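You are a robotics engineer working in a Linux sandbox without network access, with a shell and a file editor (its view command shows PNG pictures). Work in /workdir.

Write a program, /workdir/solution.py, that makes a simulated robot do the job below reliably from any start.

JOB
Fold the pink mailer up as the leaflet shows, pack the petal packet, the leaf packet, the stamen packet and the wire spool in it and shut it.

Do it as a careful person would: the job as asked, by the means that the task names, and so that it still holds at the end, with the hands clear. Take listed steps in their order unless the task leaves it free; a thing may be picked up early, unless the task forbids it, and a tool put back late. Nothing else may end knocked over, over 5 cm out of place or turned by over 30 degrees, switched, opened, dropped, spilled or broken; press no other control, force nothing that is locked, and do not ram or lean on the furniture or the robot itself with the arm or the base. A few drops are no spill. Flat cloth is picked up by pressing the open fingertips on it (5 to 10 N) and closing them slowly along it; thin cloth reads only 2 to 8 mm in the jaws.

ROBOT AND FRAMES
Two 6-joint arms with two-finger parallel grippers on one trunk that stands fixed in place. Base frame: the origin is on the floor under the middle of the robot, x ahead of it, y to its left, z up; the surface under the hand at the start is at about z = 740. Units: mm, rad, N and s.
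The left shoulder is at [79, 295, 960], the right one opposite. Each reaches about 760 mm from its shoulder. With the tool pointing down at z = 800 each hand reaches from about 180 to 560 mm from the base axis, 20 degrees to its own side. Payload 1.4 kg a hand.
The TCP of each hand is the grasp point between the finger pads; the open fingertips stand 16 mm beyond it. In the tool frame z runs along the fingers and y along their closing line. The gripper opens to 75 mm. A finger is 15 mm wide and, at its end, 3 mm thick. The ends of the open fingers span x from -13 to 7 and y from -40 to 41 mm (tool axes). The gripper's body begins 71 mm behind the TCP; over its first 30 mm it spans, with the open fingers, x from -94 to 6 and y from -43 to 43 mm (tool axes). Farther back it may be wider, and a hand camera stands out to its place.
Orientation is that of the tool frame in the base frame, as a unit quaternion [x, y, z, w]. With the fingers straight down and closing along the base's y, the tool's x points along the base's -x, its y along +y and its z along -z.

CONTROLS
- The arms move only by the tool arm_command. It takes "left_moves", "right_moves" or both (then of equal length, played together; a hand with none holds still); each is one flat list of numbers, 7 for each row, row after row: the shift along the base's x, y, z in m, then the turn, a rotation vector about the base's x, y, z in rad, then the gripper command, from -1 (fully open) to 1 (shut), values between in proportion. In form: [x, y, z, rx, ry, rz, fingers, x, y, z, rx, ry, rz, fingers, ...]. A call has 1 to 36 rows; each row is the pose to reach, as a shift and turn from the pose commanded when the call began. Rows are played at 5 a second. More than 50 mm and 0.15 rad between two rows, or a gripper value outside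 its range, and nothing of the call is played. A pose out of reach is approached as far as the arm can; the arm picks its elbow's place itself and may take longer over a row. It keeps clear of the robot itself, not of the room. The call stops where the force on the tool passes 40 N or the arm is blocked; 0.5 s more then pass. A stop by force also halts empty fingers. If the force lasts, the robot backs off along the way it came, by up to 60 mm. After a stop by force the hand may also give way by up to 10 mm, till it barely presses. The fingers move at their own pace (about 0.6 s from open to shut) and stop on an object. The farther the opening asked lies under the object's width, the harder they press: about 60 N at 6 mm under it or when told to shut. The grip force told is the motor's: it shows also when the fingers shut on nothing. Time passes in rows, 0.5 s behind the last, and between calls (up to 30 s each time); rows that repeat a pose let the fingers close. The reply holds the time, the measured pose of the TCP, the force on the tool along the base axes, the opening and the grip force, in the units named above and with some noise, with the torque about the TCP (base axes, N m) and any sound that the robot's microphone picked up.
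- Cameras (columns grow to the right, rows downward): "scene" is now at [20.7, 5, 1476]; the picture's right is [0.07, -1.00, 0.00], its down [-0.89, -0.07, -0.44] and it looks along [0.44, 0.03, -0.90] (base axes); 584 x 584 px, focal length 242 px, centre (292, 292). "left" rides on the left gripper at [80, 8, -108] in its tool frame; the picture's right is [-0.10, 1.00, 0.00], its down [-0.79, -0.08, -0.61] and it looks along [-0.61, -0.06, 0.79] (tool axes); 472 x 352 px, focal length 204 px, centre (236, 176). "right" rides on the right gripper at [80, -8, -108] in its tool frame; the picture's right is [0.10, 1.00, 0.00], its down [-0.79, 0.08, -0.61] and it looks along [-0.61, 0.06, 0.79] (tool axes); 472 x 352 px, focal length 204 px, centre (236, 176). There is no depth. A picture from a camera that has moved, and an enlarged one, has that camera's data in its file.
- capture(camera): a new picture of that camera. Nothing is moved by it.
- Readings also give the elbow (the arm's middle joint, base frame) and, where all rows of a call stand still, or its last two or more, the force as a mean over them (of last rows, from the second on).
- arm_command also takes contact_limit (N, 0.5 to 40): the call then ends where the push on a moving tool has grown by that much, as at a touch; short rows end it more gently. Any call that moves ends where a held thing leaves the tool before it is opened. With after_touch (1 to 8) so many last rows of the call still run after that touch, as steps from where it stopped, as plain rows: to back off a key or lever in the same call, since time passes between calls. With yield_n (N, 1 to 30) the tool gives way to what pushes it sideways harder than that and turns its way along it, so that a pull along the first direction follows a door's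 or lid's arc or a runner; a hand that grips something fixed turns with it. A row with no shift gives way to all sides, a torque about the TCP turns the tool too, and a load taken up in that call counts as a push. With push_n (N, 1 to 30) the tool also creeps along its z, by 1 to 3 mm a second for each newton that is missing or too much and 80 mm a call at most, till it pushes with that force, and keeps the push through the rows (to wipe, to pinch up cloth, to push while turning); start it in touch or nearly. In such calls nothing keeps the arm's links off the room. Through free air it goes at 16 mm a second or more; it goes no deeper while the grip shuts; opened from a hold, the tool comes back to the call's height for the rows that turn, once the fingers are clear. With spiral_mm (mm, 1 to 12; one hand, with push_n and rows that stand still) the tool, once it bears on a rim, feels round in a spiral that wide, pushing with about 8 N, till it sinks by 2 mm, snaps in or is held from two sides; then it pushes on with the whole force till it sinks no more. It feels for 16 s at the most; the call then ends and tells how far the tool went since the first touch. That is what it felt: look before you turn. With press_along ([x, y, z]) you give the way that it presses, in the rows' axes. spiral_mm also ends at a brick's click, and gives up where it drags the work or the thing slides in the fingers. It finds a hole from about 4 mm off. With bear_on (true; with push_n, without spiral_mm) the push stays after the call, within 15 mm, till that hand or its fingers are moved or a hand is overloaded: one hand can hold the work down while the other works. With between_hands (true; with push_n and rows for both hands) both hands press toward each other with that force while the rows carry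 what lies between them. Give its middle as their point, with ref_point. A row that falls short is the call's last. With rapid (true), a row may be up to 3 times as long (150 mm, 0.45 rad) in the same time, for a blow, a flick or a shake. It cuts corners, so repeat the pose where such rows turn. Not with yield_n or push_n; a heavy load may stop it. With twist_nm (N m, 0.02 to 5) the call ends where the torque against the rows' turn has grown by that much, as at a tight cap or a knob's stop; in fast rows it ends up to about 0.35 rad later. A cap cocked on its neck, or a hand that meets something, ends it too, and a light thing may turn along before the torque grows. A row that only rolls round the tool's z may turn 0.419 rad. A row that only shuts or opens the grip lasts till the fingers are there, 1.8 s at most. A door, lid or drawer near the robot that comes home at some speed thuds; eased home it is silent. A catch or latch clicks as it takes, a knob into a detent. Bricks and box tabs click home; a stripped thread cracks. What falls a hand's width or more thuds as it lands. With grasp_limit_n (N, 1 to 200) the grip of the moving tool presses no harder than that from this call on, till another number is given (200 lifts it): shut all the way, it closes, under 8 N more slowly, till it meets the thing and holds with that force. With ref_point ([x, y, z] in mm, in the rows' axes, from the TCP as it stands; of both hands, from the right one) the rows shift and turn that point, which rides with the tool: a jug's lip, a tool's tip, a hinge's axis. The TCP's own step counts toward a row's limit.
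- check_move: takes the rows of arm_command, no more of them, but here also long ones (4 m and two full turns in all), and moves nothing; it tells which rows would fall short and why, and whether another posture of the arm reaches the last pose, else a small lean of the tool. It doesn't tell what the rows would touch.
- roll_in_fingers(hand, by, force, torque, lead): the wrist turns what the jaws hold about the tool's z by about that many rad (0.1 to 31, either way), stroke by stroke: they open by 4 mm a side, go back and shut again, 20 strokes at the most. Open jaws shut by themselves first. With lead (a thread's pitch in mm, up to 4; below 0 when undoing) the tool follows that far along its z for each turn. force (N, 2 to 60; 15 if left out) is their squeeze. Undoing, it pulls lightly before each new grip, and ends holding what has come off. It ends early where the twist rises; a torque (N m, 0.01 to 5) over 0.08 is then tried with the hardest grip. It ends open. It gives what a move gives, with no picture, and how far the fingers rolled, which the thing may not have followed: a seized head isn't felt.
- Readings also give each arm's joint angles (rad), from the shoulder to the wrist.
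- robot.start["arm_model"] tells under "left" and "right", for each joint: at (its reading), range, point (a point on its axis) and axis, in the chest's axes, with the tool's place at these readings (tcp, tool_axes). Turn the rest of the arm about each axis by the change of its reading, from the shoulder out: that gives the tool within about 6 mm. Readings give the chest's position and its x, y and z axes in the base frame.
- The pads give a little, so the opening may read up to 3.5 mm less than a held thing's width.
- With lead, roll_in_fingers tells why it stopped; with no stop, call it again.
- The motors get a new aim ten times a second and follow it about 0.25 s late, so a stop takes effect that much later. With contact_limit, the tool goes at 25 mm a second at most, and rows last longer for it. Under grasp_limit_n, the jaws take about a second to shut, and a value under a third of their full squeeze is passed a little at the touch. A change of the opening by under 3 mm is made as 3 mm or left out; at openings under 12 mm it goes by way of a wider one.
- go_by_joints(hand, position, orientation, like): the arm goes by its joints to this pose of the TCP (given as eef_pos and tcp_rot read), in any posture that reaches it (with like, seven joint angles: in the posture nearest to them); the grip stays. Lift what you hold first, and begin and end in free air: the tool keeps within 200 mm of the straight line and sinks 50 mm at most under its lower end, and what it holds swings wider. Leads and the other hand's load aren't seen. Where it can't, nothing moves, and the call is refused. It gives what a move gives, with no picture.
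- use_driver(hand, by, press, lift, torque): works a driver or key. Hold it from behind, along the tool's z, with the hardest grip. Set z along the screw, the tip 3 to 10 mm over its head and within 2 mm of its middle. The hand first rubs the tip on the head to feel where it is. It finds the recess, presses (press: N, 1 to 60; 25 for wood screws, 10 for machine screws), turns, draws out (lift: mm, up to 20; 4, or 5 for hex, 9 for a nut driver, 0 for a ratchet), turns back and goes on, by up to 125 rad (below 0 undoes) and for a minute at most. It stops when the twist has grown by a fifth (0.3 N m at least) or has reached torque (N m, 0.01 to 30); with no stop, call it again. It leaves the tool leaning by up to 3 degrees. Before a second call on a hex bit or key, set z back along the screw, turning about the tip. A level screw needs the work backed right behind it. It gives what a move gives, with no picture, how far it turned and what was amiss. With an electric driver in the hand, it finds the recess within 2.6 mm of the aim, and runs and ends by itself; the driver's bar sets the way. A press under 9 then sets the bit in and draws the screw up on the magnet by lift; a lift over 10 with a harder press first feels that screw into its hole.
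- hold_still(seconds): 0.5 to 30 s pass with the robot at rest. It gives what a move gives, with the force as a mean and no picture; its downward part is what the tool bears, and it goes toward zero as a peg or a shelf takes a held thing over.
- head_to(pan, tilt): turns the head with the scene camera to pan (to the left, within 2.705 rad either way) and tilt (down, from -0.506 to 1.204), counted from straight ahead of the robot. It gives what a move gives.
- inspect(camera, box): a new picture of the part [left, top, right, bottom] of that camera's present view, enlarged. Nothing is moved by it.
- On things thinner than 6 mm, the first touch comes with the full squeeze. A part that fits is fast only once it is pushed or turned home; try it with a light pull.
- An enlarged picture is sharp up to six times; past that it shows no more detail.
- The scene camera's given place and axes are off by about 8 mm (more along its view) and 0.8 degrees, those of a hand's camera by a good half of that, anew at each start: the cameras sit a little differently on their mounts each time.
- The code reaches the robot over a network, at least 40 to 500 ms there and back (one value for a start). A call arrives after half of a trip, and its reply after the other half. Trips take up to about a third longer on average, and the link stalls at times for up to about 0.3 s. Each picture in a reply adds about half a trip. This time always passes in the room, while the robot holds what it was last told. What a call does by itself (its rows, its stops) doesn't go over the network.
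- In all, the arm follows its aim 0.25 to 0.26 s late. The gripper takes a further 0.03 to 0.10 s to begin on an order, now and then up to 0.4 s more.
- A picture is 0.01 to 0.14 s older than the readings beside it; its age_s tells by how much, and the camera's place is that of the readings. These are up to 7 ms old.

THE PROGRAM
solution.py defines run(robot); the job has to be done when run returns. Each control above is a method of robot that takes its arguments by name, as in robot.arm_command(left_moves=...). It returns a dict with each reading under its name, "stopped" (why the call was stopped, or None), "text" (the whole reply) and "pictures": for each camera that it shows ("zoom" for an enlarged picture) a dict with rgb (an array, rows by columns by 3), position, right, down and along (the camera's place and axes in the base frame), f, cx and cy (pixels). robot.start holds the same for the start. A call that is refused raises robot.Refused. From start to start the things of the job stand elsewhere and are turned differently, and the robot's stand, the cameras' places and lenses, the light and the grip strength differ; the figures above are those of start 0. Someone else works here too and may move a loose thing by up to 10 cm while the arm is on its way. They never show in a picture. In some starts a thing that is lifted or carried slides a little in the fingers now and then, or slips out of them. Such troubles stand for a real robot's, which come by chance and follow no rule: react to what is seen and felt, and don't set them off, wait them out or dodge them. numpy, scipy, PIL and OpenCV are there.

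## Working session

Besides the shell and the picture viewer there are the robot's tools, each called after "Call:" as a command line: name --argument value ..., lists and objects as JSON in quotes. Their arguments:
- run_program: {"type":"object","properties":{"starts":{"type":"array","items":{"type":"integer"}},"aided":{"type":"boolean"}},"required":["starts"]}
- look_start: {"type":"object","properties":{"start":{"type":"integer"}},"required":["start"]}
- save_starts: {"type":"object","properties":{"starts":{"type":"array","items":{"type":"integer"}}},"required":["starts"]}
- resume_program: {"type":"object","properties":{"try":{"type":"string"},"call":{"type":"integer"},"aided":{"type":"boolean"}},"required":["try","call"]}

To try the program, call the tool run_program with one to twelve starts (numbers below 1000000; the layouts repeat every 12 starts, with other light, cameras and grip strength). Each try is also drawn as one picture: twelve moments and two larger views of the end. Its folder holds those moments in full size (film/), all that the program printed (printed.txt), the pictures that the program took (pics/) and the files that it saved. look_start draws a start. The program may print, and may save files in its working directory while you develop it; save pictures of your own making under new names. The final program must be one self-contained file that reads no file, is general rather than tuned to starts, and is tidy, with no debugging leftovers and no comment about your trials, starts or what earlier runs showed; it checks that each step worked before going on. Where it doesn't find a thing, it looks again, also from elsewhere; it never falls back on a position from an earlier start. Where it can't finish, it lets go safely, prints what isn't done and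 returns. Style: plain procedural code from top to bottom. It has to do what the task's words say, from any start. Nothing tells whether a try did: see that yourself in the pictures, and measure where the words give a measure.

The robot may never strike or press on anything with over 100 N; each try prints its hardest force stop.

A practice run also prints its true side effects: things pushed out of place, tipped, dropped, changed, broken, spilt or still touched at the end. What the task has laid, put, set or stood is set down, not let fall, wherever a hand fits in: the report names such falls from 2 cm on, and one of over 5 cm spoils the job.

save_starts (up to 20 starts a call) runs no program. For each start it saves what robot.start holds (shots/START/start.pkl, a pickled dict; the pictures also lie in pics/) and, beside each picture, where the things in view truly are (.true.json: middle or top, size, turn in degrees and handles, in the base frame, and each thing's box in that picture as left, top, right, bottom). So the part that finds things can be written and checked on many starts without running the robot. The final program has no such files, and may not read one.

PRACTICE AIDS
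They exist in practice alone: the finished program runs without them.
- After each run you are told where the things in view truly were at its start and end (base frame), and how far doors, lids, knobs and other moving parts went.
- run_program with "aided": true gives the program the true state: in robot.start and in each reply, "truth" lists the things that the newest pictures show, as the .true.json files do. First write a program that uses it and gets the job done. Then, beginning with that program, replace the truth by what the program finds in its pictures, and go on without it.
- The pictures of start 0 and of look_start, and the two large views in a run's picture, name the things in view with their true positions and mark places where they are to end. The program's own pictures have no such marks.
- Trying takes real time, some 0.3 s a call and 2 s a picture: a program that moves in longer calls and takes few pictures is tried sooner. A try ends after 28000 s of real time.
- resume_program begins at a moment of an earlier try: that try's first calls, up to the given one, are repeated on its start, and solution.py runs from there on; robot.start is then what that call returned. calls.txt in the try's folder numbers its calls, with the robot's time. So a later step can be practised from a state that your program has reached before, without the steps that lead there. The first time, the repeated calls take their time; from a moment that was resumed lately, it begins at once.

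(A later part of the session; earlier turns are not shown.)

Call:
run_program --starts '[200,201,202,203,208,153,158,60,61,63,66,67]' --aided true

```text
start 200: the program ran to its end; ended at 1140 s after 457 calls; force stops 0; side effects: none; picture: runs/073_start200/film.png
truly, at the start (base frame, mm): pink mailer middle [336.0, -20.0, 741.0], turned -173.0 degrees; petal packet middle [299.0, 227.0, 749.0], turned -92.0 degrees; pink mailer inside top [337.0, -24.0, 743.0], turned -173.0 degrees; leaf packet middle [505.0, 178.0, 748.0], turned -134.0 degrees; stamen packet middle [447.0, -442.0, 748.0], turned -155.0 degrees; wire spool middle [223.0, -444.0, 748.0], turned 158.0 degrees; pink mailer front wall middle [326.0, 67.0, 741.0], turned to 0.0 degrees (shut 90.0, open 0.0); pink mailer right front ear middle [207.0, 52.0, 741.0], turned to -0.0 degrees (shut 90.0, open 0.0); pink mailer left front ear middle [445.0, 80.0, 741.0], turned to -0.0 degrees (shut 90.0, open 0.0); pink mailer tuck flap middle [367.0, -275.0, 741.0], turned to -0.0 degrees (shut 90.0, open 0.0); pink mailer right lid wing middle [248.0, -207.0, 741.0], turned to 0.0 degrees (shut 90.0, open 0.0); pink mailer lid middle [357.0, -193.0, 741.0], turned to -0.0 degrees (shut 90.0, open 0.0); pink mailer right outer wall middle [207.0, -36.0, 741.0], turned to -0.0 degrees (shut 90.0, open 0.0); pink mailer left outer wall middle [465.0, -5.0, 741.0], turned to -0.0 degrees (shut 90.0, open 0.0); pink mailer back wall middle [347.0, -108.0, 741.0], turned to -0.0 degrees (shut 90.0, open 0.0); pink mailer right back ear middle [227.0, -121.0, 741.0], turned to 0.0 degrees (shut 90.0, open 0.0)
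truly, at the end (base frame, mm): pink mailer middle [540.0, -3.0, 741.0], turned -89.0 degrees; pink mailer right wall top middle [542.0, -98.0, 805.0], turned to 80.7 degrees (shut 90.0, open 0.0); pink mailer left wall top middle [539.0, 92.0, 805.0], turned to 81.6 degrees (shut 90.0, open 0.0); pink mailer right outer wall middle [542.0, -101.0, 773.0], turned to 89.6 degrees (shut 90.0, open 0.0); pink mailer right inner wall middle [541.0, -94.0, 775.0], turned to 98.6 degrees (shut 90.0, open 0.0); pink mailer right lid wing middle [542.0, -90.0, 779.0], turned to 89.0 degrees (shut 90.0, open 0.0); pink mailer left outer wall middle [539.0, 96.0, 773.0], turned to 89.6 degrees (shut 90.0, open 0.0); pink mailer left inner wall middle [539.0, 89.0, 775.0], turned to 97.8 degrees (shut 90.0, open 0.0); pink mailer left lid wing middle [540.0, 85.0, 779.0], turned to 88.9 degrees (shut 90.0, open 0.0); pink mailer front wall middle [483.0, -4.0, 773.0], turned to 89.3 degrees (shut 90.0, open 0.0); pink mailer tuck flap middle [486.0, -4.0, 772.0], turned to 88.2 degrees (shut 90.0, open 0.0)
truly, parts that move: pink mailer front wall turns from 90 (shut) to 0 (open) degrees: 0 at the start, 0 to 138.2 on the way, 89.3 at the end; pink mailer right front ear turns from 90 (shut) to 0 (open) degrees: -0 at the start, -6.8 to 154.5 on the way, 89.5 at the end; pink mailer left front ear turns from 90 (shut) to 0 (open) degrees: -0 at the start, -6.8 to 154.2 on the way, 89.5 at the end; pink mailer tuck flap turns from 90 (shut) to 0 (open) degrees: -0 at the start, -1.1 to 118.8 on the way, 88.2 at the end; pink mailer right lid wing turns from 90 (shut) to 0 (open) degrees: 0 at the start, -25.4 to 90.9 on the way, 89 at the end; pink mailer lid turns from 90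 (shut) to 0 (open) degrees: -0 at the start, -14.5 to 91.3 on the way, 91.3 at the end; pink mailer right outer wall turns from 90 (shut) to 0 (open) degrees: -0 at the start, -0 to 90.4 on the way, 89.6 at the end; pink mailer left outer wall turns from 90 (shut) to 0 (open) degrees: -0 at the start, -0 to 90.4 on the way, 89.6 at the end
Setback: stopped in row 12 (right hand): the held thing left the tool; the commanded pose is now the measured one
The mailer is folded, packed and shut.

start 201: the program ran to its end; ended at 1268 s after 444 calls; force stops 0; side effects: none; picture: runs/073_start201/film.png
truly, at the start (base frame, mm): pink mailer middle [390.0, -11.0, 741.0], turned -133.0 degrees; petal packet middle [468.0, 311.0, 749.0], turned 5.0 degrees; pink mailer inside top [393.0, -13.0, 743.0], turned -133.0 degrees; leaf packet middle [357.0, 245.0, 748.0], turned 74.0 degrees; stamen packet middle [286.0, -356.0, 748.0], turned 32.0 degrees; wire spool middle [362.0, -353.0, 748.0], turned 48.0 degrees; pink mailer right wall top middle [278.0, -132.0, 741.0], turned to 0.0 degrees (shut 90.0, open 0.0); pink mailer right outer wall middle [302.0, -106.0, 741.0], turned to -0.0 degrees (shut 90.0, open 0.0); pink mailer right inner wall middle [255.0, -157.0, 741.0], turned to 0.0 degrees (shut 90.0, open 0.0); pink mailer right back ear middle [372.0, -158.0, 741.0], turned to 0.0 degrees (shut 90.0, open 0.0); pink mailer right front ear middle [245.0, -40.0, 741.0], turned to -0.0 degrees (shut 90.0, open 0.0); pink mailer front wall middle [325.0, 49.0, 741.0], turned to 0.0 degrees (shut 90.0, open 0.0); pink mailer right lid wing middle [443.0, -210.0, 741.0], turned to 0.0 degrees (shut 90.0, open 0.0); pink mailer back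 wall middle [455.0, -71.0, 741.0], turned to -0.0 degrees (shut 90.0, open 0.0); pink mailer left front ear middle [407.0, 136.0, 741.0], turned to -0.0 degrees (shut 90.0, open 0.0); pink mailer lid middle [518.0, -129.0, 741.0], turned to -0.0 degrees (shut 90.0, open 0.0)
truly, at the end (base frame, mm): pink mailer middle [540.0, -6.0, 741.0], turned -90.0 degrees; pink mailer right wall top middle [540.0, -101.0, 805.0], turned to 80.6 degrees (shut 90.0, open 0.0); pink mailer left front ear middle [507.0, 89.0, 772.0], turned to 89.5 degrees (shut 90.0, open 0.0); pink mailer left wall top middle [539.0, 90.0, 805.0], turned to 83.2 degrees (shut 90.0, open 0.0); pink mailer right outer wall middle [540.0, -104.0, 773.0], turned to 89.6 degrees (shut 90.0, open 0.0); pink mailer right inner wall middle [540.0, -97.0, 775.0], turned to 98.7 degrees (shut 90.0, open 0.0); pink mailer right lid wing middle [541.0, -93.0, 779.0], turned to 89.0 degrees (shut 90.0, open 0.0); pink mailer left outer wall middle [539.0, 93.0, 773.0], turned to 89.6 degrees (shut 90.0, open 0.0); pink mailer left inner wall middle [539.0, 86.0, 774.0], turned to 97.1 degrees (shut 90.0, open 0.0); pink mailer left lid wing middle [540.0, 82.0, 779.0], turned to 88.0 degrees (shut 90.0, open 0.0); pink mailer front wall middle [483.0, -6.0, 773.0], turned to 89.2 degrees (shut 90.0, open 0.0); pink mailer tuck flap middle [486.0, -6.0, 772.0], turned to 88.3 degrees (shut 90.0, open 0.0)
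truly, parts that move: pink mailer right wall top turns from 90 (shut) to 0 (open) degrees: 0 at the start, 0 to 97.6 on the way, 80.6 at the end; pink mailer right outer wall turns from 90 (shut) to 0 (open) degrees: -0 at the start, -0 to 90.4 on the way, 89.6 at the end; pink mailer right inner wall turns from 90 (shut) to 0 (open) degrees: 0 at the start, -0.1 to 110.2 on the way, 98.7 at the end; pink mailer right back ear turns from 90 (shut) to 0 (open) degrees: 0 at the start, -48 to 151.4 on the way, 89.5 at the end; pink mailer right front ear turns from 90 (shut) to 0 (open) degrees: -0 at the start, -7.5 to 154.1 on the way, 89.5 at the end; pink mailer front wall turns from 90 (shut) to 0 (open) degrees: 0 at the start, 0 to 138.5 on the way, 89.2 at the end; pink mailer right lid wing turns from 90 (shut) to 0 (open) degrees: 0 at the start, -26.4 to 90.2 on the way, 89 at the end; pink mailer back wall turns from 90 (shut) to 0 (open) degrees: -0 at the start, -0.1 to 153.2 on the way, 91.1 at the end
The mailer is folded, packed and shut.

start 202: the program ran to its end; ended at 1559 s after 582 calls; force stops 0; side effects: none; picture: runs/073_start202/film.png
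truly, at the start (base frame, mm): pink mailer middle [338.0, 94.0, 741.0], turned -96.0 degrees; petal packet middle [455.0, 384.0, 749.0], turned -43.0 degrees; pink mailer inside top [342.0, 94.0, 743.0], turned -96.0 degrees; leaf packet middle [326.0, 397.0, 748.0], turned -118.0 degrees; stamen packet middle [490.0, -230.0, 748.0], turned -122.0 degrees; wire spool middle [297.0, -198.0, 748.0], turned -51.0 degrees; pink mailer right front ear middle [240.0, -16.0, 741.0], turned to -0.0 degrees (shut 90.0, open 0.0); pink mailer left front ear middle [264.0, 223.0, 741.0], turned to -0.0 degrees (shut 90.0, open 0.0); pink mailer right outer wall middle [325.0, -35.0, 741.0], turned to -0.0 degrees (shut 90.0, open 0.0); pink mailer right wall top middle [322.0, -70.0, 741.0], turned to 0.0 degrees (shut 90.0, open 0.0); pink mailer left wall top middle [355.0, 258.0, 741.0], turned to 0.0 degrees (shut 90.0, open 0.0); pink mailer left outer wall middle [351.0, 224.0, 741.0], turned to -0.0 degrees (shut 90.0, open 0.0); pink mailer left inner wall middle [358.0, 293.0, 741.0], turned to 0.0 degrees (shut 90.0, open 0.0); pink mailer right inner wall middle [318.0, -104.0, 741.0], turned to 0.0 degrees (shut 90.0, open 0.0); pink mailer right back ear middle [412.0, -34.0, 741.0], turned to 0.0 degrees (shut 90.0, open 0.0); pink mailer front wall middle [251.0, 103.0, 741.0], turned to 0.0 degrees (shut 90.0, open 0.0)
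truly, at the end (base frame, mm): pink mailer middle [543.0, 3.0, 741.0], turned -88.0 degrees; pink mailer right wall top middle [547.0, -92.0, 805.0], turned to 80.6 degrees (shut 90.0, open 0.0); pink mailer left wall top middle [538.0, 99.0, 805.0], turned to 83.5 degrees (shut 90.0, open 0.0); pink mailer right outer wall middle [547.0, -95.0, 773.0], turned to 89.6 degrees (shut 90.0, open 0.0); pink mailer left outer wall middle [538.0, 102.0, 773.0], turned to 89.6 degrees (shut 90.0, open 0.0); pink mailer right inner wall middle [546.0, -88.0, 775.0], turned to 98.7 degrees (shut 90.0, open 0.0); pink mailer right lid wing middle [547.0, -84.0, 779.0], turned to 89.0 degrees (shut 90.0, open 0.0); pink mailer left inner wall middle [539.0, 95.0, 774.0], turned to 96.0 degrees (shut 90.0, open 0.0); pink mailer left lid wing middle [540.0, 91.0, 779.0], turned to 88.8 degrees (shut 90.0, open 0.0); pink mailer front wall middle [486.0, 1.0, 773.0], turned to 89.3 degrees (shut 90.0, open 0.0); pink mailer tuck flap middle [489.0, 1.0, 772.0], turned to 88.3 degrees (shut 90.0, open 0.0)
truly, parts that move: pink mailer right front ear turns from 90 (shut) to 0 (open) degrees: -0 at the start, -7.2 to 151.8 on the way, 89.5 at the end; pink mailer left front ear turns from 90 (shut) to 0 (open) degrees: -0 at the start, -7.2 to 150.4 on the way, 89.5 at the end; pink mailer right outer wall turns from 90 (shut) to 0 (open) degrees: -0 at the start, -0 to 90.4 on the way, 89.6 at the end; pink mailer right wall top turns from 90 (shut) to 0 (open) degrees: 0 at the start, 0 to 95.2 on the way, 80.6 at the end; pink mailer left wall top turns from 90 (shut) to 0 (open) degrees: 0 at the start, -0.1 to 99.2 on the way, 83.5 at the end; pink mailer left outer wall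 turns from 90 (shut) to 0 (open) degrees: -0 at the start, -0 to 90.4 on the way, 89.6 at the end; pink mailer left inner wall turns from 90 (shut) to 0 (open) degrees: 0 at the start, 0 to 101.3 on the way, 96 at the end; pink mailer right inner wall turns from 90 (shut) to 0 (open) degrees: 0 at the start, -0.1 to 110.2 on the way, 98.7 at the end
The mailer is folded, packed and shut.

start 203: the program ran to its end; ended at 1114 s after 450 calls; force stops 0; side effects: none; picture: runs/073_start203/film.png
truly, at the start (base frame, mm): pink mailer middle [376.0, -20.0, 741.0], turned -168.0 degrees; petal packet middle [261.0, 221.0, 749.0], turned -69.0 degrees; pink mailer inside top [377.0, -23.0, 743.0], turned -168.0 degrees; leaf packet middle [398.0, 224.0, 748.0], turned 54.0 degrees; stamen packet middle [590.0, -398.0, 748.0], turned -154.0 degrees; wire spool middle [343.0, -364.0, 748.0], turned -127.0 degrees; pink mailer front wall middle [357.0, 66.0, 741.0], turned to 0.0 degrees (shut 90.0, open 0.0); pink mailer right front ear middle [240.0, 40.0, 741.0], turned to -0.0 degrees (shut 90.0, open 0.0); pink mailer right back ear middle [277.0, -130.0, 741.0], turned to 0.0 degrees (shut 90.0, open 0.0); pink mailer right lid wing middle [305.0, -214.0, 741.0], turned to 0.0 degrees (shut 90.0, open 0.0); pink mailer left front ear middle [475.0, 91.0, 741.0], turned to -0.0 degrees (shut 90.0, open 0.0); pink mailer right outer wall middle [249.0, -47.0, 741.0], turned to -0.0 degrees (shut 90.0, open 0.0); pink mailer back wall middle [395.0, -106.0, 741.0], turned to -0.0 degrees (shut 90.0, open 0.0); pink mailer lid middle [413.0, -190.0, 741.0], turned to -0.0 degrees (shut 90.0, open 0.0); pink mailer right wall top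 middle [215.0, -55.0, 741.0], turned to -0.0 degrees (shut 90.0, open 0.0); pink mailer right inner wall middle [181.0, -62.0, 741.0], turned to -0.0 degrees (shut 90.0, open 0.0)
truly, at the end (base frame, mm): pink mailer middle [537.0, -2.0, 741.0], turned -87.0 degrees; pink mailer right front ear middle [510.0, -98.0, 772.0], turned to 89.5 degrees (shut 90.0, open 0.0); pink mailer right wall top middle [542.0, -97.0, 805.0], turned to 80.4 degrees (shut 90.0, open 0.0); pink mailer left wall top middle [533.0, 93.0, 805.0], turned to 82.0 degrees (shut 90.0, open 0.0); pink mailer right outer wall middle [542.0, -100.0, 773.0], turned to 89.6 degrees (shut 90.0, open 0.0); pink mailer right inner wall middle [541.0, -93.0, 775.0], turned to 98.9 degrees (shut 90.0, open 0.0); pink mailer left outer wall middle [533.0, 97.0, 773.0], turned to 89.7 degrees (shut 90.0, open 0.0); pink mailer right lid wing middle [542.0, -89.0, 779.0], turned to 89.0 degrees (shut 90.0, open 0.0); pink mailer left inner wall middle [533.0, 90.0, 774.0], turned to 98.1 degrees (shut 90.0, open 0.0); pink mailer left lid wing middle [534.0, 86.0, 779.0], turned to 88.2 degrees (shut 90.0, open 0.0); pink mailer front wall middle [480.0, -5.0, 773.0], turned to 89.2 degrees (shut 90.0, open 0.0); pink mailer tuck flap middle [483.0, -4.0, 772.0], turned to 88.3 degrees (shut 90.0, open 0.0)
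truly, parts that move: pink mailer front wall turns from 90 (shut) to 0 (open) degrees: 0 at the start, -0.2 to 138.7 on the way, 89.2 at the end; pink mailer right front ear turns from 90 (shut) to 0 (open) degrees: -0 at the start, -7.7 to 150.6 on the way, 89.5 at the end; pink mailer right back ear turns from 90 (shut) to 0 (open) degrees: 0 at the start, -39 to 147.5 on the way, 89.5 at the end; pink mailer right lid wing turns from 90 (shut) to 0 (open) degrees: 0 at the start, -26.2 to 91.5 on the way, 89 at the end; pink mailer left front ear turns from 90 (shut) to 0 (open) degrees: -0 at the start, -7.7 to 155.9 on the way, 89.5 at the end; pink mailer right outer wall turns from 90 (shut) to 0 (open) degrees: -0 at the start, -0 to 90.4 on the way, 89.6 at the end; pink mailer back wall turns from 90 (shut) to 0 (open) degrees: -0 at the start, -0.1 to 151 on the way, 91.2 at the end; pink mailer lid turns from 90 (shut) to 0 (open) degrees: -0 at the start, -13.2 to 91.2 on the way, 91.2 at the end
The mailer is folded, packed and shut.

start 208: the program ran to its end; ended at 1342 s after 516 calls; force stops 0; side effects: none; picture: runs/073_start208/film.png
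truly, at the start (base frame, mm): pink mailer middle [457.0, -83.0, 741.0], turned -87.0 degrees; petal packet middle [401.0, 248.0, 749.0], turned -6.0 degrees; pink mailer inside top [461.0, -82.0, 743.0], turned -87.0 degrees; leaf packet middle [579.0, 212.0, 748.0], turned -8.0 degrees; stamen packet middle [587.0, -330.0, 748.0], turned -20.0 degrees; wire spool middle [418.0, -429.0, 748.0], turned 154.0 degrees; pink mailer right front ear middle [376.0, -207.0, 741.0], turned to -0.0 degrees (shut 90.0, open 0.0); pink mailer left front ear middle [364.0, 33.0, 741.0], turned to -0.0 degrees (shut 90.0, open 0.0); pink mailer front wall middle [369.0, -87.0, 741.0], turned to 0.0 degrees (shut 90.0, open 0.0); pink mailer right outer wall middle [463.0, -212.0, 741.0], turned to -0.0 degrees (shut 90.0, open 0.0); pink mailer left inner wall middle [447.0, 116.0, 741.0], turned to 0.0 degrees (shut 90.0, open 0.0); pink mailer left wall top middle [448.0, 82.0, 741.0], turned to 0.0 degrees (shut 90.0, open 0.0); pink mailer right wall top middle [465.0, -247.0, 741.0], turned to 0.0 degrees (shut 90.0, open 0.0); pink mailer left outer wall middle [450.0, 47.0, 741.0], turned to -0.0 degrees (shut 90.0, open 0.0); pink mailer right inner wall middle [467.0, -281.0, 741.0], turned to 0.0 degrees (shut 90.0, open 0.0); pink mailer right back ear middle [549.0, -198.0, 741.0], turned to 0.0 degrees (shut 90.0, open 0.0)
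truly, at the end (base frame, mm): pink mailer middle [536.0, 7.0, 741.0], turned -89.0 degrees; pink mailer right wall top middle [539.0, -89.0, 805.0], turned to 80.2 degrees (shut 90.0, open 0.0); pink mailer left wall top middle [534.0, 102.0, 805.0], turned to 81.7 degrees (shut 90.0, open 0.0); pink mailer right outer wall middle [539.0, -92.0, 773.0], turned to 89.6 degrees (shut 90.0, open 0.0); pink mailer left outer wall middle [534.0, 105.0, 773.0], turned to 89.7 degrees (shut 90.0, open 0.0); pink mailer right inner wall middle [538.0, -85.0, 775.0], turned to 99.1 degrees (shut 90.0, open 0.0); pink mailer right lid wing middle [539.0, -81.0, 779.0], turned to 89.0 degrees (shut 90.0, open 0.0); pink mailer left inner wall middle [534.0, 98.0, 774.0], turned to 98.4 degrees (shut 90.0, open 0.0); pink mailer left lid wing middle [535.0, 94.0, 779.0], turned to 88.1 degrees (shut 90.0, open 0.0); pink mailer front wall middle [479.0, 5.0, 773.0], turned to 89.2 degrees (shut 90.0, open 0.0); pink mailer tuck flap middle [482.0, 5.0, 772.0], turned to 88.3 degrees (shut 90.0, open 0.0)
truly, parts that move: pink mailer right front ear turns from 90 (shut) to 0 (open) degrees: -0 at the start, -4.1 to 148.2 on the way, 89.5 at the end; pink mailer left front ear turns from 90 (shut) to 0 (open) degrees: -0 at the start, -4.1 to 146.9 on the way, 89.5 at the end; pink mailer front wall turns from 90 (shut) to 0 (open) degrees: 0 at the start, 0 to 136.8 on the way, 89.2 at the end; pink mailer right outer wall turns from 90 (shut) to 0 (open) degrees: -0 at the start, -0 to 90.4 on the way, 89.6 at the end; pink mailer left inner wall turns from 90 (shut) to 0 (open) degrees: 0 at the start, 0 to 111 on the way, 98.4 at the end; pink mailer left wall top turns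 from 90 (shut) to 0 (open) degrees: 0 at the start, -0.6 to 98.7 on the way, 81.7 at the end; pink mailer right wall top turns from 90 (shut) to 0 (open) degrees: 0 at the start, 0 to 95.9 on the way, 80.2 at the end; pink mailer left outer wall turns from 90 (shut) to 0 (open) degrees: -0 at the start, -0.2 to 90.4 on the way, 89.7 at the end
The mailer is folded, packed and shut.

start 153: the program ran to its end; ended at 1320 s after 474 calls; force stops 0; side effects: none; picture: runs/073_start153/film.png
truly, at the start (base frame, mm): pink mailer middle [390.0, -11.0, 741.0], turned -133.0 degrees; petal packet middle [468.0, 311.0, 749.0], turned 5.0 degrees; pink mailer inside top [393.0, -13.0, 743.0], turned -133.0 degrees; leaf packet middle [357.0, 245.0, 748.0], turned 74.0 degrees; stamen packet middle [286.0, -356.0, 748.0], turned 32.0 degrees; wire spool middle [362.0, -353.0, 748.0], turned 48.0 degrees; pink mailer right back ear middle [372.0, -158.0, 741.0], turned to 0.0 degrees (shut 90.0, open 0.0); pink mailer left front ear middle [407.0, 136.0, 741.0], turned to -0.0 degrees (shut 90.0, open 0.0); pink mailer right outer wall middle [302.0, -106.0, 741.0], turned to -0.0 degrees (shut 90.0, open 0.0); pink mailer right wall top middle [278.0, -132.0, 741.0], turned to 0.0 degrees (shut 90.0, open 0.0); pink mailer right lid wing middle [443.0, -210.0, 741.0], turned to 0.0 degrees (shut 90.0, open 0.0); pink mailer right inner wall middle [255.0, -157.0, 741.0], turned to 0.0 degrees (shut 90.0, open 0.0); pink mailer front wall middle [325.0, 49.0, 741.0], turned to 0.0 degrees (shut 90.0, open 0.0); pink mailer back wall middle [455.0, -71.0, 741.0], turned to -0.0 degrees (shut 90.0, open 0.0); pink mailer left outer wall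 middle [478.0, 85.0, 741.0], turned to -0.0 degrees (shut 90.0, open 0.0); pink mailer left wall top middle [502.0, 110.0, 741.0], turned to 0.0 degrees (shut 90.0, open 0.0)
truly, at the end (base frame, mm): pink mailer middle [535.0, -13.0, 741.0], turned -91.0 degrees; pink mailer right wall top middle [533.0, -108.0, 805.0], turned to 81.9 degrees (shut 90.0, open 0.0); pink mailer right outer wall middle [533.0, -111.0, 773.0], turned to 89.6 degrees (shut 90.0, open 0.0); pink mailer right inner wall middle [533.0, -104.0, 774.0], turned to 97.4 degrees (shut 90.0, open 0.0); pink mailer right lid wing middle [535.0, -100.0, 779.0], turned to 89.0 degrees (shut 90.0, open 0.0); pink mailer left front ear middle [506.0, 83.0, 772.0], turned to 89.5 degrees (shut 90.0, open 0.0); pink mailer left wall top middle [538.0, 82.0, 805.0], turned to 82.5 degrees (shut 90.0, open 0.0); pink mailer left outer wall middle [538.0, 86.0, 773.0], turned to 89.6 degrees (shut 90.0, open 0.0); pink mailer left inner wall middle [538.0, 79.0, 774.0], turned to 97.6 degrees (shut 90.0, open 0.0); pink mailer left lid wing middle [539.0, 75.0, 779.0], turned to 88.1 degrees (shut 90.0, open 0.0); pink mailer front wall middle [479.0, -11.0, 773.0], turned to 89.3 degrees (shut 90.0, open 0.0); pink mailer tuck flap middle [482.0, -12.0, 772.0], turned to 88.2 degrees (shut 90.0, open 0.0); pink mailer lid middle [536.0, -13.0, 802.0], turned to 91.4 degrees (shut 90.0, open 0.0)
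truly, parts that move: pink mailer right back ear turns from 90 (shut) to 0 (open) degrees: 0 at the start, -48.4 to 150.2 on the way, 89.5 at the end; pink mailer left front ear turns from 90 (shut) to 0 (open) degrees: -0 at the start, -11.3 to 150.7 on the way, 89.5 at the end; pink mailer right outer wall turns from 90 (shut) to 0 (open) degrees: -0 at the start, -0 to 90.4 on the way, 89.6 at the end; pink mailer right wall top turns from 90 (shut) to 0 (open) degrees: 0 at the start, 0 to 98.3 on the way, 81.9 at the end; pink mailer right lid wing turns from 90 (shut) to 0 (open) degrees: 0 at the start, -26.2 to 90.5 on the way, 89 at the end; pink mailer right inner wall turns from 90 (shut) to 0 (open) degrees: 0 at the start, 0 to 107.1 on the way, 97.4 at the end; pink mailer front wall turns from 90 (shut) to 0 (open) degrees: 0 at the start, 0 to 140.4 on the way, 89.3 at the end; pink mailer back wall turns from 90 (shut) to 0 (open) degrees: -0 at the start, -0 to 153.4 on the way, 91 at the end
The mailer is folded, packed and shut.

start 158: the program ran to its end; ended at 1174 s after 468 calls; force stops 0; side effects: none; picture: runs/073_start158/film.png
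truly, at the start (base frame, mm): pink mailer middle [496.0, -92.0, 741.0], turned 96.0 degrees; petal packet middle [310.0, 100.0, 749.0], turned -113.0 degrees; pink mailer inside top [492.0, -92.0, 743.0], turned 96.0 degrees; leaf packet middle [493.0, 305.0, 748.0], turned -118.0 degrees; stamen packet middle [354.0, -412.0, 748.0], turned 56.0 degrees; wire spool middle [276.0, -437.0, 748.0], turned -152.0 degrees; pink mailer right lid wing middle [310.0, -1.0, 741.0], turned to 0.0 degrees (shut 90.0, open 0.0); pink mailer left lid wing middle [334.0, -220.0, 741.0], turned to 0.0 degrees (shut 90.0, open 0.0); pink mailer left back ear middle [422.0, -221.0, 741.0], turned to 0.0 degrees (shut 90.0, open 0.0); pink mailer right back ear middle [397.0, 18.0, 741.0], turned to 0.0 degrees (shut 90.0, open 0.0); pink mailer lid middle [322.0, -111.0, 741.0], turned to -0.0 degrees (shut 90.0, open 0.0); pink mailer tuck flap middle [240.0, -120.0, 741.0], turned to -0.0 degrees (shut 90.0, open 0.0); pink mailer left wall top middle [513.0, -256.0, 741.0], turned to 0.0 degrees (shut 90.0, open 0.0); pink mailer left outer wall middle [510.0, -221.0, 741.0], turned to -0.0 degrees (shut 90.0, open 0.0); pink mailer left inner wall middle [517.0, -290.0, 741.0], turned to 0.0 degrees (shut 90.0, open 0.0); pink mailer back wall middle [408.0, -101.0, 741.0], turned to -0.0 degrees (shut 90.0, open 0.0)
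truly, at the end (base frame, mm): pink mailer middle [547.0, 6.0, 741.0], turned -85.0 degrees; pink mailer left wall top middle [539.0, 101.0, 805.0], turned to 84.8 degrees (shut 90.0, open 0.0); pink mailer right wall top middle [555.0, -89.0, 805.0], turned to 80.4 degrees (shut 90.0, open 0.0); pink mailer left outer wall middle [539.0, 104.0, 773.0], turned to 89.6 degrees (shut 90.0, open 0.0); pink mailer right outer wall middle [555.0, -92.0, 773.0], turned to 89.6 degrees (shut 90.0, open 0.0); pink mailer left inner wall middle [539.0, 98.0, 774.0], turned to 95.1 degrees (shut 90.0, open 0.0); pink mailer right inner wall middle [554.0, -85.0, 775.0], turned to 98.8 degrees (shut 90.0, open 0.0); pink mailer left lid wing middle [541.0, 94.0, 779.0], turned to 88.4 degrees (shut 90.0, open 0.0); pink mailer right lid wing middle [555.0, -81.0, 779.0], turned to 89.0 degrees (shut 90.0, open 0.0); pink mailer front wall middle [490.0, 2.0, 773.0], turned to 89.2 degrees (shut 90.0, open 0.0); pink mailer tuck flap middle [493.0, 2.0, 772.0], turned to 88.3 degrees (shut 90.0, open 0.0)
truly, parts that move: pink mailer right lid wing turns from 90 (shut) to 0 (open) degrees: 0 at the start, -25.3 to 92.7 on the way, 89 at the end; pink mailer left lid wing turns from 90 (shut) to 0 (open) degrees: 0 at the start, 0 to 89.5 on the way, 88.4 at the end; pink mailer left back ear turns from 90 (shut) to 0 (open) degrees: 0 at the start, -43.1 to 147.9 on the way, 89.5 at the end; pink mailer right back ear turns from 90 (shut) to 0 (open) degrees: 0 at the start, -43.1 to 152.6 on the way, 89.5 at the end; pink mailer lid turns from 90 (shut) to 0 (open) degrees: -0 at the start, -13 to 91.3 on the way, 91.3 at the end; pink mailer tuck flap turns from 90 (shut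) to 0 (open) degrees: -0 at the start, -1 to 113.6 on the way, 88.3 at the end; pink mailer left wall top turns from 90 (shut) to 0 (open) degrees: 0 at the start, -0.3 to 98.4 on the way, 84.8 at the end; pink mailer left outer wall turns from 90 (shut) to 0 (open) degrees: -0 at the start, -0.1 to 90.4 on the way, 89.6 at the end
The mailer is folded, packed and shut.

start 60: the program ran to its end; ended at 1157 s after 439 calls; force stops 0; side effects: none; picture: runs/073_start60/film.png
truly, at the start (base frame, mm): pink mailer middle [365.0, 81.0, 741.0], turned -89.0 degrees; petal packet middle [385.0, 404.0, 749.0], turned -99.0 degrees; pink mailer inside top [369.0, 81.0, 743.0], turned -89.0 degrees; leaf packet middle [489.0, 312.0, 748.0], turned 140.0 degrees; stamen packet middle [276.0, -341.0, 748.0], turned 123.0 degrees; wire spool middle [445.0, -329.0, 748.0], turned -89.0 degrees; pink mailer left outer wall middle [362.0, 211.0, 741.0], turned to -0.0 degrees (shut 90.0, open 0.0); pink mailer left wall top middle [361.0, 246.0, 741.0], turned to 0.0 degrees (shut 90.0, open 0.0); pink mailer left front ear middle [276.0, 199.0, 741.0], turned to -0.0 degrees (shut 90.0, open 0.0); pink mailer left back ear middle [449.0, 203.0, 741.0], turned to 0.0 degrees (shut 90.0, open 0.0); pink mailer right front ear middle [282.0, -41.0, 741.0], turned to -0.0 degrees (shut 90.0, open 0.0); pink mailer front wall middle [278.0, 79.0, 741.0], turned to 0.0 degrees (shut 90.0, open 0.0); pink mailer back wall middle [453.0, 83.0, 741.0], turned to -0.0 degrees (shut 90.0, open 0.0); pink mailer left inner wall middle [361.0, 280.0, 741.0], turned to 0.0 degrees (shut 90.0, open 0.0); pink mailer right outer wall middle [368.0, -49.0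, 741.0], turned to -0.0 degrees (shut 90.0, open 0.0); pink mailer right wall top middle [369.0, -84.0, 741.0], turned to 0.0 degrees (shut 90.0, open 0.0)
truly, at the end (base frame, mm): pink mailer middle [543.0, -6.0, 741.0], turned -90.0 degrees; pink mailer right front ear middle [512.0, -101.0, 772.0], turned to 89.5 degrees (shut 90.0, open 0.0); pink mailer right wall top middle [543.0, -101.0, 805.0], turned to 80.8 degrees (shut 90.0, open 0.0); pink mailer right outer wall middle [543.0, -105.0, 773.0], turned to 89.6 degrees (shut 90.0, open 0.0); pink mailer left wall top middle [543.0, 89.0, 805.0], turned to 81.9 degrees (shut 90.0, open 0.0); pink mailer right inner wall middle [543.0, -98.0, 775.0], turned to 98.4 degrees (shut 90.0, open 0.0); pink mailer right lid wing middle [544.0, -93.0, 779.0], turned to 89.0 degrees (shut 90.0, open 0.0); pink mailer left outer wall middle [543.0, 92.0, 773.0], turned to 89.7 degrees (shut 90.0, open 0.0); pink mailer left inner wall middle [543.0, 86.0, 774.0], turned to 98.3 degrees (shut 90.0, open 0.0); pink mailer left lid wing middle [544.0, 82.0, 779.0], turned to 88.1 degrees (shut 90.0, open 0.0); pink mailer front wall middle [486.0, -6.0, 773.0], turned to 89.2 degrees (shut 90.0, open 0.0); pink mailer tuck flap middle [489.0, -6.0, 772.0], turned to 88.4 degrees (shut 90.0, open 0.0)
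truly, parts that move: pink mailer left outer wall turns from 90 (shut) to 0 (open) degrees: -0 at the start, -0.1 to 90.4 on the way, 89.7 at the end; pink mailer left wall top turns from 90 (shut) to 0 (open) degrees: 0 at the start, -0.3 to 98.5 on the way, 81.9 at the end; pink mailer left front ear turns from 90 (shut) to 0 (open) degrees: -0 at the start, -8.5 to 148.3 on the way, 89.5 at the end; pink mailer left back ear turns from 90 (shut) to 0 (open) degrees: 0 at the start, -46.5 to 154.5 on the way, 89.5 at the end; pink mailer right front ear turns from 90 (shut) to 0 (open) degrees: -0 at the start, -8.5 to 155.5 on the way, 89.5 at the end; pink mailer front wall turns from 90 (shut) to 0 (open) degrees: 0 at the start, 0 to 139.1 on the way, 89.2 at the end; pink mailer back wall turns from 90 (shut) to 0 (open) degrees: -0 at the start, -0 to 152.9 on the way, 91.2 at the end; pink mailer left inner wall turns from 90 (shut) to 0 (open) degrees: 0 at the start, 0 to 110.7 on the way, 98.3 at the end
The mailer is folded, packed and shut.

start 61: the program ran to its end; ended at 1208 s after 486 calls; force stops 1, the hardest at 40 N; side effects: none; picture: runs/073_start61/film.png
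truly, at the start (base frame, mm): pink mailer middle [392.0, 17.0, 741.0], turned -173.0 degrees; petal packet middle [461.0, 209.0, 749.0], turned -44.0 degrees; pink mailer inside top [392.0, 13.0, 743.0], turned -173.0 degrees; leaf packet middle [343.0, 247.0, 748.0], turned 144.0 degrees; stamen packet middle [327.0, -395.0, 748.0], turned -92.0 degrees; wire spool middle [249.0, -177.0, 748.0], turned -5.0 degrees; pink mailer right lid wing middle [303.0, -170.0, 741.0], turned to 0.0 degrees (shut 90.0, open 0.0); pink mailer lid middle [412.0, -157.0, 741.0], turned to -0.0 degrees (shut 90.0, open 0.0); pink mailer tuck flap middle [422.0, -239.0, 741.0], turned to -0.0 degrees (shut 90.0, open 0.0); pink mailer right back ear middle [283.0, -83.0, 741.0], turned to 0.0 degrees (shut 90.0, open 0.0); pink mailer back wall middle [402.0, -71.0, 741.0], turned to -0.0 degrees (shut 90.0, open 0.0); pink mailer left lid wing middle [522.0, -144.0, 741.0], turned to 0.0 degrees (shut 90.0, open 0.0); pink mailer right outer wall middle [263.0, 2.0, 741.0], turned to -0.0 degrees (shut 90.0, open 0.0); pink mailer left back ear middle [521.0, -55.0, 741.0], turned to 0.0 degrees (shut 90.0, open 0.0); pink mailer right wall top middle [228.0, -3.0, 741.0], turned to -0.0 degrees (shut 90.0, open 0.0); pink mailer right inner wall middle [194.0, -7.0, 741.0], turned to -0.0 degrees (shut 90.0, open 0.0)
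truly, at the end (base frame, mm): pink mailer middle [544.0, 3.0, 741.0], turned -85.0 degrees; pink mailer left wall top middle [535.0, 98.0, 805.0], turned to 82.1 degrees (shut 90.0, open 0.0); pink mailer right wall top middle [553.0, -92.0, 805.0], turned to 80.9 degrees (shut 90.0, open 0.0); pink mailer left front ear middle [504.0, 95.0, 772.0], turned to 89.5 degrees (shut 90.0, open 0.0); pink mailer left outer wall middle [535.0, 101.0, 773.0], turned to 89.7 degrees (shut 90.0, open 0.0); pink mailer right outer wall middle [553.0, -95.0, 773.0], turned to 89.6 degrees (shut 90.0, open 0.0); pink mailer right inner wall middle [552.0, -88.0, 775.0], turned to 98.4 degrees (shut 90.0, open 0.0); pink mailer left inner wall middle [536.0, 95.0, 774.0], turned to 98.1 degrees (shut 90.0, open 0.0); pink mailer right lid wing middle [553.0, -84.0, 779.0], turned to 89.0 degrees (shut 90.0, open 0.0); pink mailer left lid wing middle [537.0, 91.0, 779.0], turned to 88.1 degrees (shut 90.0, open 0.0); pink mailer front wall middle [487.0, -2.0, 773.0], turned to 89.4 degrees (shut 90.0, open 0.0); pink mailer tuck flap middle [491.0, -2.0, 772.0], turned to 88.1 degrees (shut 90.0, open 0.0)
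truly, parts that move: pink mailer right lid wing turns from 90 (shut) to 0 (open) degrees: 0 at the start, -25.8 to 93.3 on the way, 89 at the end; pink mailer lid turns from 90 (shut) to 0 (open) degrees: -0 at the start, -13.3 to 91.5 on the way, 91.5 at the end; pink mailer tuck flap turns from 90 (shut) to 0 (open) degrees: -0 at the start, -1 to 114.7 on the way, 88.1 at the end; pink mailer right back ear turns from 90 (shut) to 0 (open) degrees: 0 at the start, -44.6 to 154 on the way, 89.5 at the end; pink mailer back wall turns from 90 (shut) to 0 (open) degrees: -0 at the start, -0 to 152.5 on the way, 90.9 at the end; pink mailer left lid wing turns from 90 (shut) to 0 (open) degrees: 0 at the start, -2.5 to 89.4 on the way, 88.1 at the end; pink mailer right outer wall turns from 90 (shut) to 0 (open) degrees: -0 at the start, -0 to 90.4 on the way, 89.6 at the end; pink mailer left back ear turns from 90 (shut) to 0 (open) degrees: 0 at the start, -44.6 to 149.6 on the way, 89.5 at the end
Setback: stopped in row 3 (right hand): the force on the tool passed its limit at 40 N (the readings are from after the stop); the commanded pose is now the measured one
The mailer is folded, packed and shut.

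start 63: the program ran to its end; ended at 1267 s after 493 calls; force stops 0; side effects: none; picture: runs/073_start63/film.png
truly, at the start (base frame, mm): pink mailer middle [392.0, 37.0, 741.0], turned 115.0 degrees; petal packet middle [334.0, 346.0, 749.0], turned 26.0 degrees; pink mailer inside top [388.0, 35.0, 743.0], turned 115.0 degrees; leaf packet middle [482.0, 262.0, 748.0], turned 82.0 degrees; stamen packet middle [596.0, -251.0, 748.0], turned -68.0 degrees; wire spool middle [393.0, -253.0, 748.0], turned 167.0 degrees; pink mailer right wall top middle [322.0, 186.0, 741.0], turned to 0.0 degrees (shut 90.0, open 0.0); pink mailer right outer wall middle [337.0, 155.0, 741.0], turned to -0.0 degrees (shut 90.0, open 0.0); pink mailer left lid wing middle [281.0, -137.0, 741.0], turned to 0.0 degrees (shut 90.0, open 0.0); pink mailer left back ear middle [365.0, -108.0, 741.0], turned to 0.0 degrees (shut 90.0, open 0.0); pink mailer right inner wall middle [307.0, 217.0, 741.0], turned to 0.0 degrees (shut 90.0, open 0.0); pink mailer right front ear middle [420.0, 182.0, 741.0], turned to -0.0 degrees (shut 90.0, open 0.0); pink mailer lid middle [234.0, -37.0, 741.0], turned to -0.0 degrees (shut 90.0, open 0.0); pink mailer back wall middle [312.0, 0.0, 741.0], turned to -0.0 degrees (shut 90.0, open 0.0); pink mailer right back ear middle [263.0, 109.0, 741.0], turned to 0.0 degrees (shut 90.0, open 0.0); pink mailer left outer wall middle [447.0, -81.0, 741.0], turned to -0.0 degrees (shut 90.0, open 0.0)
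truly, at the end (base frame, mm): pink mailer middle [544.0, 1.0, 741.0], turned -87.0 degrees; pink mailer left wall top middle [539.0, 96.0, 805.0], turned to 82.5 degrees (shut 90.0, open 0.0); pink mailer right wall top middle [549.0, -95.0, 805.0], turned to 80.6 degrees (shut 90.0, open 0.0); pink mailer left outer wall middle [539.0, 99.0, 773.0], turned to 89.6 degrees (shut 90.0, open 0.0); pink mailer right outer wall middle [550.0, -98.0, 773.0], turned to 89.6 degrees (shut 90.0, open 0.0); pink mailer left inner wall middle [539.0, 92.0, 774.0], turned to 97.4 degrees (shut 90.0, open 0.0); pink mailer right inner wall middle [549.0, -91.0, 775.0], turned to 98.6 degrees (shut 90.0, open 0.0); pink mailer left lid wing middle [540.0, 88.0, 779.0], turned to 88.4 degrees (shut 90.0, open 0.0); pink mailer right lid wing middle [550.0, -87.0, 779.0], turned to 89.0 degrees (shut 90.0, open 0.0); pink mailer front wall middle [487.0, -3.0, 773.0], turned to 89.2 degrees (shut 90.0, open 0.0); pink mailer tuck flap middle [490.0, -2.0, 772.0], turned to 88.3 degrees (shut 90.0, open 0.0)
truly, parts that move: pink mailer right wall top turns from 90 (shut) to 0 (open) degrees: 0 at the start, 0 to 96.4 on the way, 80.6 at the end; pink mailer right outer wall turns from 90 (shut) to 0 (open) degrees: -0 at the start, -0 to 90.4 on the way, 89.6 at the end; pink mailer left lid wing turns from 90 (shut) to 0 (open) degrees: 0 at the start, -2.7 to 90.2 on the way, 88.4 at the end; pink mailer left back ear turns from 90 (shut) to 0 (open) degrees: 0 at the start, -41.8 to 149 on the way, 89.5 at the end; pink mailer right inner wall turns from 90 (shut) to 0 (open) degrees: 0 at the start, 0 to 109.1 on the way, 98.6 at the end; pink mailer right front ear turns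 from 90 (shut) to 0 (open) degrees: -0 at the start, -4.4 to 151.4 on the way, 89.5 at the end; pink mailer lid turns from 90 (shut) to 0 (open) degrees: -0 at the start, -13.8 to 91.3 on the way, 91.3 at the end; pink mailer back wall turns from 90 (shut) to 0 (open) degrees: -0 at the start, -0.1 to 151.7 on the way, 91.1 at the end
The mailer is folded, packed and shut.

start 66: the program ran to its end; ended at 1205 s after 463 calls; force stops 0; side effects: none; picture: runs/073_start66/film.png
truly, at the start (base frame, mm): pink mailer middle [472.0, -49.0, 741.0], turned -109.0 degrees; petal packet middle [362.0, 204.0, 749.0], turned 80.0 degrees; pink mailer inside top [476.0, -50.0, 743.0], turned -109.0 degrees; leaf packet middle [599.0, 268.0, 748.0], turned -51.0 degrees; stamen packet middle [490.0, -348.0, 748.0], turned 105.0 degrees; wire spool middle [378.0, -328.0, 748.0], turned -147.0 degrees; pink mailer right wall top middle [418.0, -205.0, 741.0], turned to 0.0 degrees (shut 90.0, open 0.0); pink mailer right inner wall middle [406.0, -237.0, 741.0], turned to 0.0 degrees (shut 90.0, open 0.0); pink mailer right outer wall middle [429.0, -172.0, 741.0], turned to -0.0 degrees (shut 90.0, open 0.0); pink mailer right front ear middle [351.0, -134.0, 741.0], turned to -0.0 degrees (shut 90.0, open 0.0); pink mailer right back ear middle [514.0, -191.0, 741.0], turned to 0.0 degrees (shut 90.0, open 0.0); pink mailer front wall middle [389.0, -20.0, 741.0], turned to 0.0 degrees (shut 90.0, open 0.0); pink mailer back wall middle [555.0, -78.0, 741.0], turned to -0.0 degrees (shut 90.0, open 0.0); pink mailer right lid wing middle [601.0, -211.0, 741.0], turned to 0.0 degrees (shut 90.0, open 0.0); pink mailer left front ear middle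 [430.0, 93.0, 741.0], turned to -0.0 degrees (shut 90.0, open 0.0); pink mailer lid middle [637.0, -107.0, 741.0], turned to -0.0 degrees (shut 90.0, open 0.0)
truly, at the end (base frame, mm): pink mailer middle [539.0, -2.0, 741.0], turned -90.0 degrees; pink mailer right wall top middle [539.0, -97.0, 805.0], turned to 80.3 degrees (shut 90.0, open 0.0); pink mailer left front ear middle [507.0, 93.0, 772.0], turned to 89.5 degrees (shut 90.0, open 0.0); pink mailer left wall top middle [539.0, 93.0, 805.0], turned to 82.4 degrees (shut 90.0, open 0.0); pink mailer right outer wall middle [539.0, -100.0, 773.0], turned to 89.6 degrees (shut 90.0, open 0.0); pink mailer right inner wall middle [539.0, -93.0, 775.0], turned to 99.0 degrees (shut 90.0, open 0.0); pink mailer right lid wing middle [540.0, -89.0, 779.0], turned to 89.0 degrees (shut 90.0, open 0.0); pink mailer left outer wall middle [539.0, 97.0, 773.0], turned to 89.6 degrees (shut 90.0, open 0.0); pink mailer left inner wall middle [539.0, 90.0, 774.0], turned to 97.6 degrees (shut 90.0, open 0.0); pink mailer left lid wing middle [540.0, 86.0, 779.0], turned to 88.4 degrees (shut 90.0, open 0.0); pink mailer front wall middle [482.0, -2.0, 773.0], turned to 89.2 degrees (shut 90.0, open 0.0); pink mailer tuck flap middle [485.0, -2.0, 772.0], turned to 88.4 degrees (shut 90.0, open 0.0)
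truly, parts that move: pink mailer right wall top turns from 90 (shut) to 0 (open) degrees: 0 at the start, 0 to 96.9 on the way, 80.3 at the end; pink mailer right inner wall turns from 90 (shut) to 0 (open) degrees: 0 at the start, 0 to 110.1 on the way, 99 at the end; pink mailer right outer wall turns from 90 (shut) to 0 (open) degrees: -0 at the start, -0 to 90.4 on the way, 89.6 at the end; pink mailer right front ear turns from 90 (shut) to 0 (open) degrees: -0 at the start, -6.1 to 153.8 on the way, 89.5 at the end; pink mailer right back ear turns from 90 (shut) to 0 (open) degrees: 0 at the start, -43.9 to 146.9 on the way, 89.5 at the end; pink mailer front wall turns from 90 (shut) to 0 (open) degrees: 0 at the start, 0 to 137.9 on the way, 89.2 at the end; pink mailer back wall turns from 90 (shut) to 0 (open) degrees: -0 at the start, -0.1 to 152.2 on the way, 91.2 at the end; pink mailer right lid wing turns from 90 (shut) to 0 (open) degrees: 0 at the start, -26.1 to 89.1 on the way, 89 at the end
The mailer is folded, packed and shut.

start 67: the program ran to its end; ended at 1361 s after 537 calls; force stops 1, the hardest at 40 N; side effects: none; picture: runs/073_start67/film.png
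truly, at the start (base frame, mm): pink mailer middle [469.0, -69.0, 741.0], turned -126.0 degrees; petal packet middle [461.0, 170.0, 749.0], turned 114.0 degrees; pink mailer inside top [472.0, -71.0, 743.0], turned -126.0 degrees; leaf packet middle [555.0, 212.0, 748.0], turned -96.0 degrees; stamen packet middle [414.0, -343.0, 748.0], turned 97.0 degrees; pink mailer right inner wall middle [350.0, -229.0, 741.0], turned to 0.0 degrees (shut 90.0, open 0.0); pink mailer right wall top middle [371.0, -201.0, 741.0], turned to 0.0 degrees (shut 90.0, open 0.0); pink mailer right outer wall middle [391.0, -173.0, 741.0], turned to -0.0 degrees (shut 90.0, open 0.0); pink mailer right front ear middle [328.0, -114.0, 741.0], turned to -0.0 degrees (shut 90.0, open 0.0); pink mailer right back ear middle [467.0, -217.0, 741.0], turned to 0.0 degrees (shut 90.0, open 0.0); pink mailer front wall middle [398.0, -17.0, 741.0], turned to 0.0 degrees (shut 90.0, open 0.0); pink mailer right lid wing middle [544.0, -261.0, 741.0], turned to 0.0 degrees (shut 90.0, open 0.0); pink mailer back wall middle [540.0, -121.0, 741.0], turned to -0.0 degrees (shut 90.0, open 0.0); pink mailer lid middle [609.0, -172.0, 741.0], turned to -0.0 degrees (shut 90.0, open 0.0); pink mailer left front ear middle [470.0, 79.0, 741.0], turned to -0.0 degrees (shut 90.0, open 0.0); pink mailer left outer wall middle [546.0, 36.0, 741.0], turned to -0.0 degrees (shut 90.0, open 0.0)
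truly, at the end (base frame, mm): pink mailer middle [429.0, -4.0, 741.0], turned -91.0 degrees; petal packet middle [430.0, 51.0, 752.0], turned 175.0 degrees; pink mailer inside top [433.0, -4.0, 743.0], turned -91.0 degrees; leaf packet middle [435.0, -2.0, 751.0], turned 177.0 degrees; stamen packet middle [448.0, -44.0, 751.0], turned -1.0 degrees; wire spool middle [401.0, -47.0, 751.0], turned 98.0 degrees; pink mailer right lid wing middle [493.0, -114.0, 859.0], turned to -9.9 degrees (shut 90.0, open 0.0); pink mailer left lid wing middle [492.0, 106.0, 859.0], turned to 0.1 degrees (shut 90.0, open 0.0); pink mailer right wall top middle [427.0, -99.0, 805.0], turned to 80.4 degrees (shut 90.0, open 0.0); pink mailer left wall top middle [430.0, 92.0, 805.0], turned to 80.6 degrees (shut 90.0, open 0.0); pink mailer right front ear middle [396.0, -98.0, 772.0], turned to 89.5 degrees (shut 90.0, open 0.0); pink mailer right outer wall middle [427.0, -102.0, 773.0], turned to 89.6 degrees (shut 90.0, open 0.0); pink mailer right inner wall middle [428.0, -95.0, 775.0], turned to 98.9 degrees (shut 90.0, open 0.0); pink mailer left outer wall middle [430.0, 95.0, 773.0], turned to 89.6 degrees (shut 90.0, open 0.0); pink mailer left inner wall middle [430.0, 88.0, 775.0], turned to 98.7 degrees (shut 90.0, open 0.0); pink mailer tuck flap middle [473.0, -4.0, 928.0], turned to 64.8 degrees (shut 90.0, open 0.0)
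truly, parts that move: pink mailer right inner wall turns from 90 (shut) to 0 (open) degrees: 0 at the start, 0 to 108.7 on the way, 98.9 at the end; pink mailer right wall top turns from 90 (shut) to 0 (open) degrees: 0 at the start, 0 to 93.9 on the way, 80.4 at the end; pink mailer right outer wall turns from 90 (shut) to 0 (open) degrees: -0 at the start, -0 to 90.4 on the way, 89.6 at the end; pink mailer right front ear turns from 90 (shut) to 0 (open) degrees: -0 at the start, -5.8 to 152.5 on the way, 89.5 at the end; pink mailer right back ear turns from 90 (shut) to 0 (open) degrees: 0 at the start, -38.3 to 151.6 on the way, 89.5 at the end; pink mailer front wall turns from 90 (shut) to 0 (open) degrees: 0 at the start, 0 to 137.7 on the way, 89.9 at the end; pink mailer right lid wing turns from 90 (shut) to 0 (open) degrees: 0 at the start, -25.5 to 16.3 on the way, -9.9 at the end; pink mailer back wall turns from 90 (shut) to 0 (open) degrees: -0 at the start, -0 to 150.8 on the way, 90.4 at the end
Setback: stopped in row 5 (right hand): the force on the tool passed its limit at 40 N (the readings are from after the stop); the commanded pose is now the measured one
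Not done: the mailer is not shut.
```

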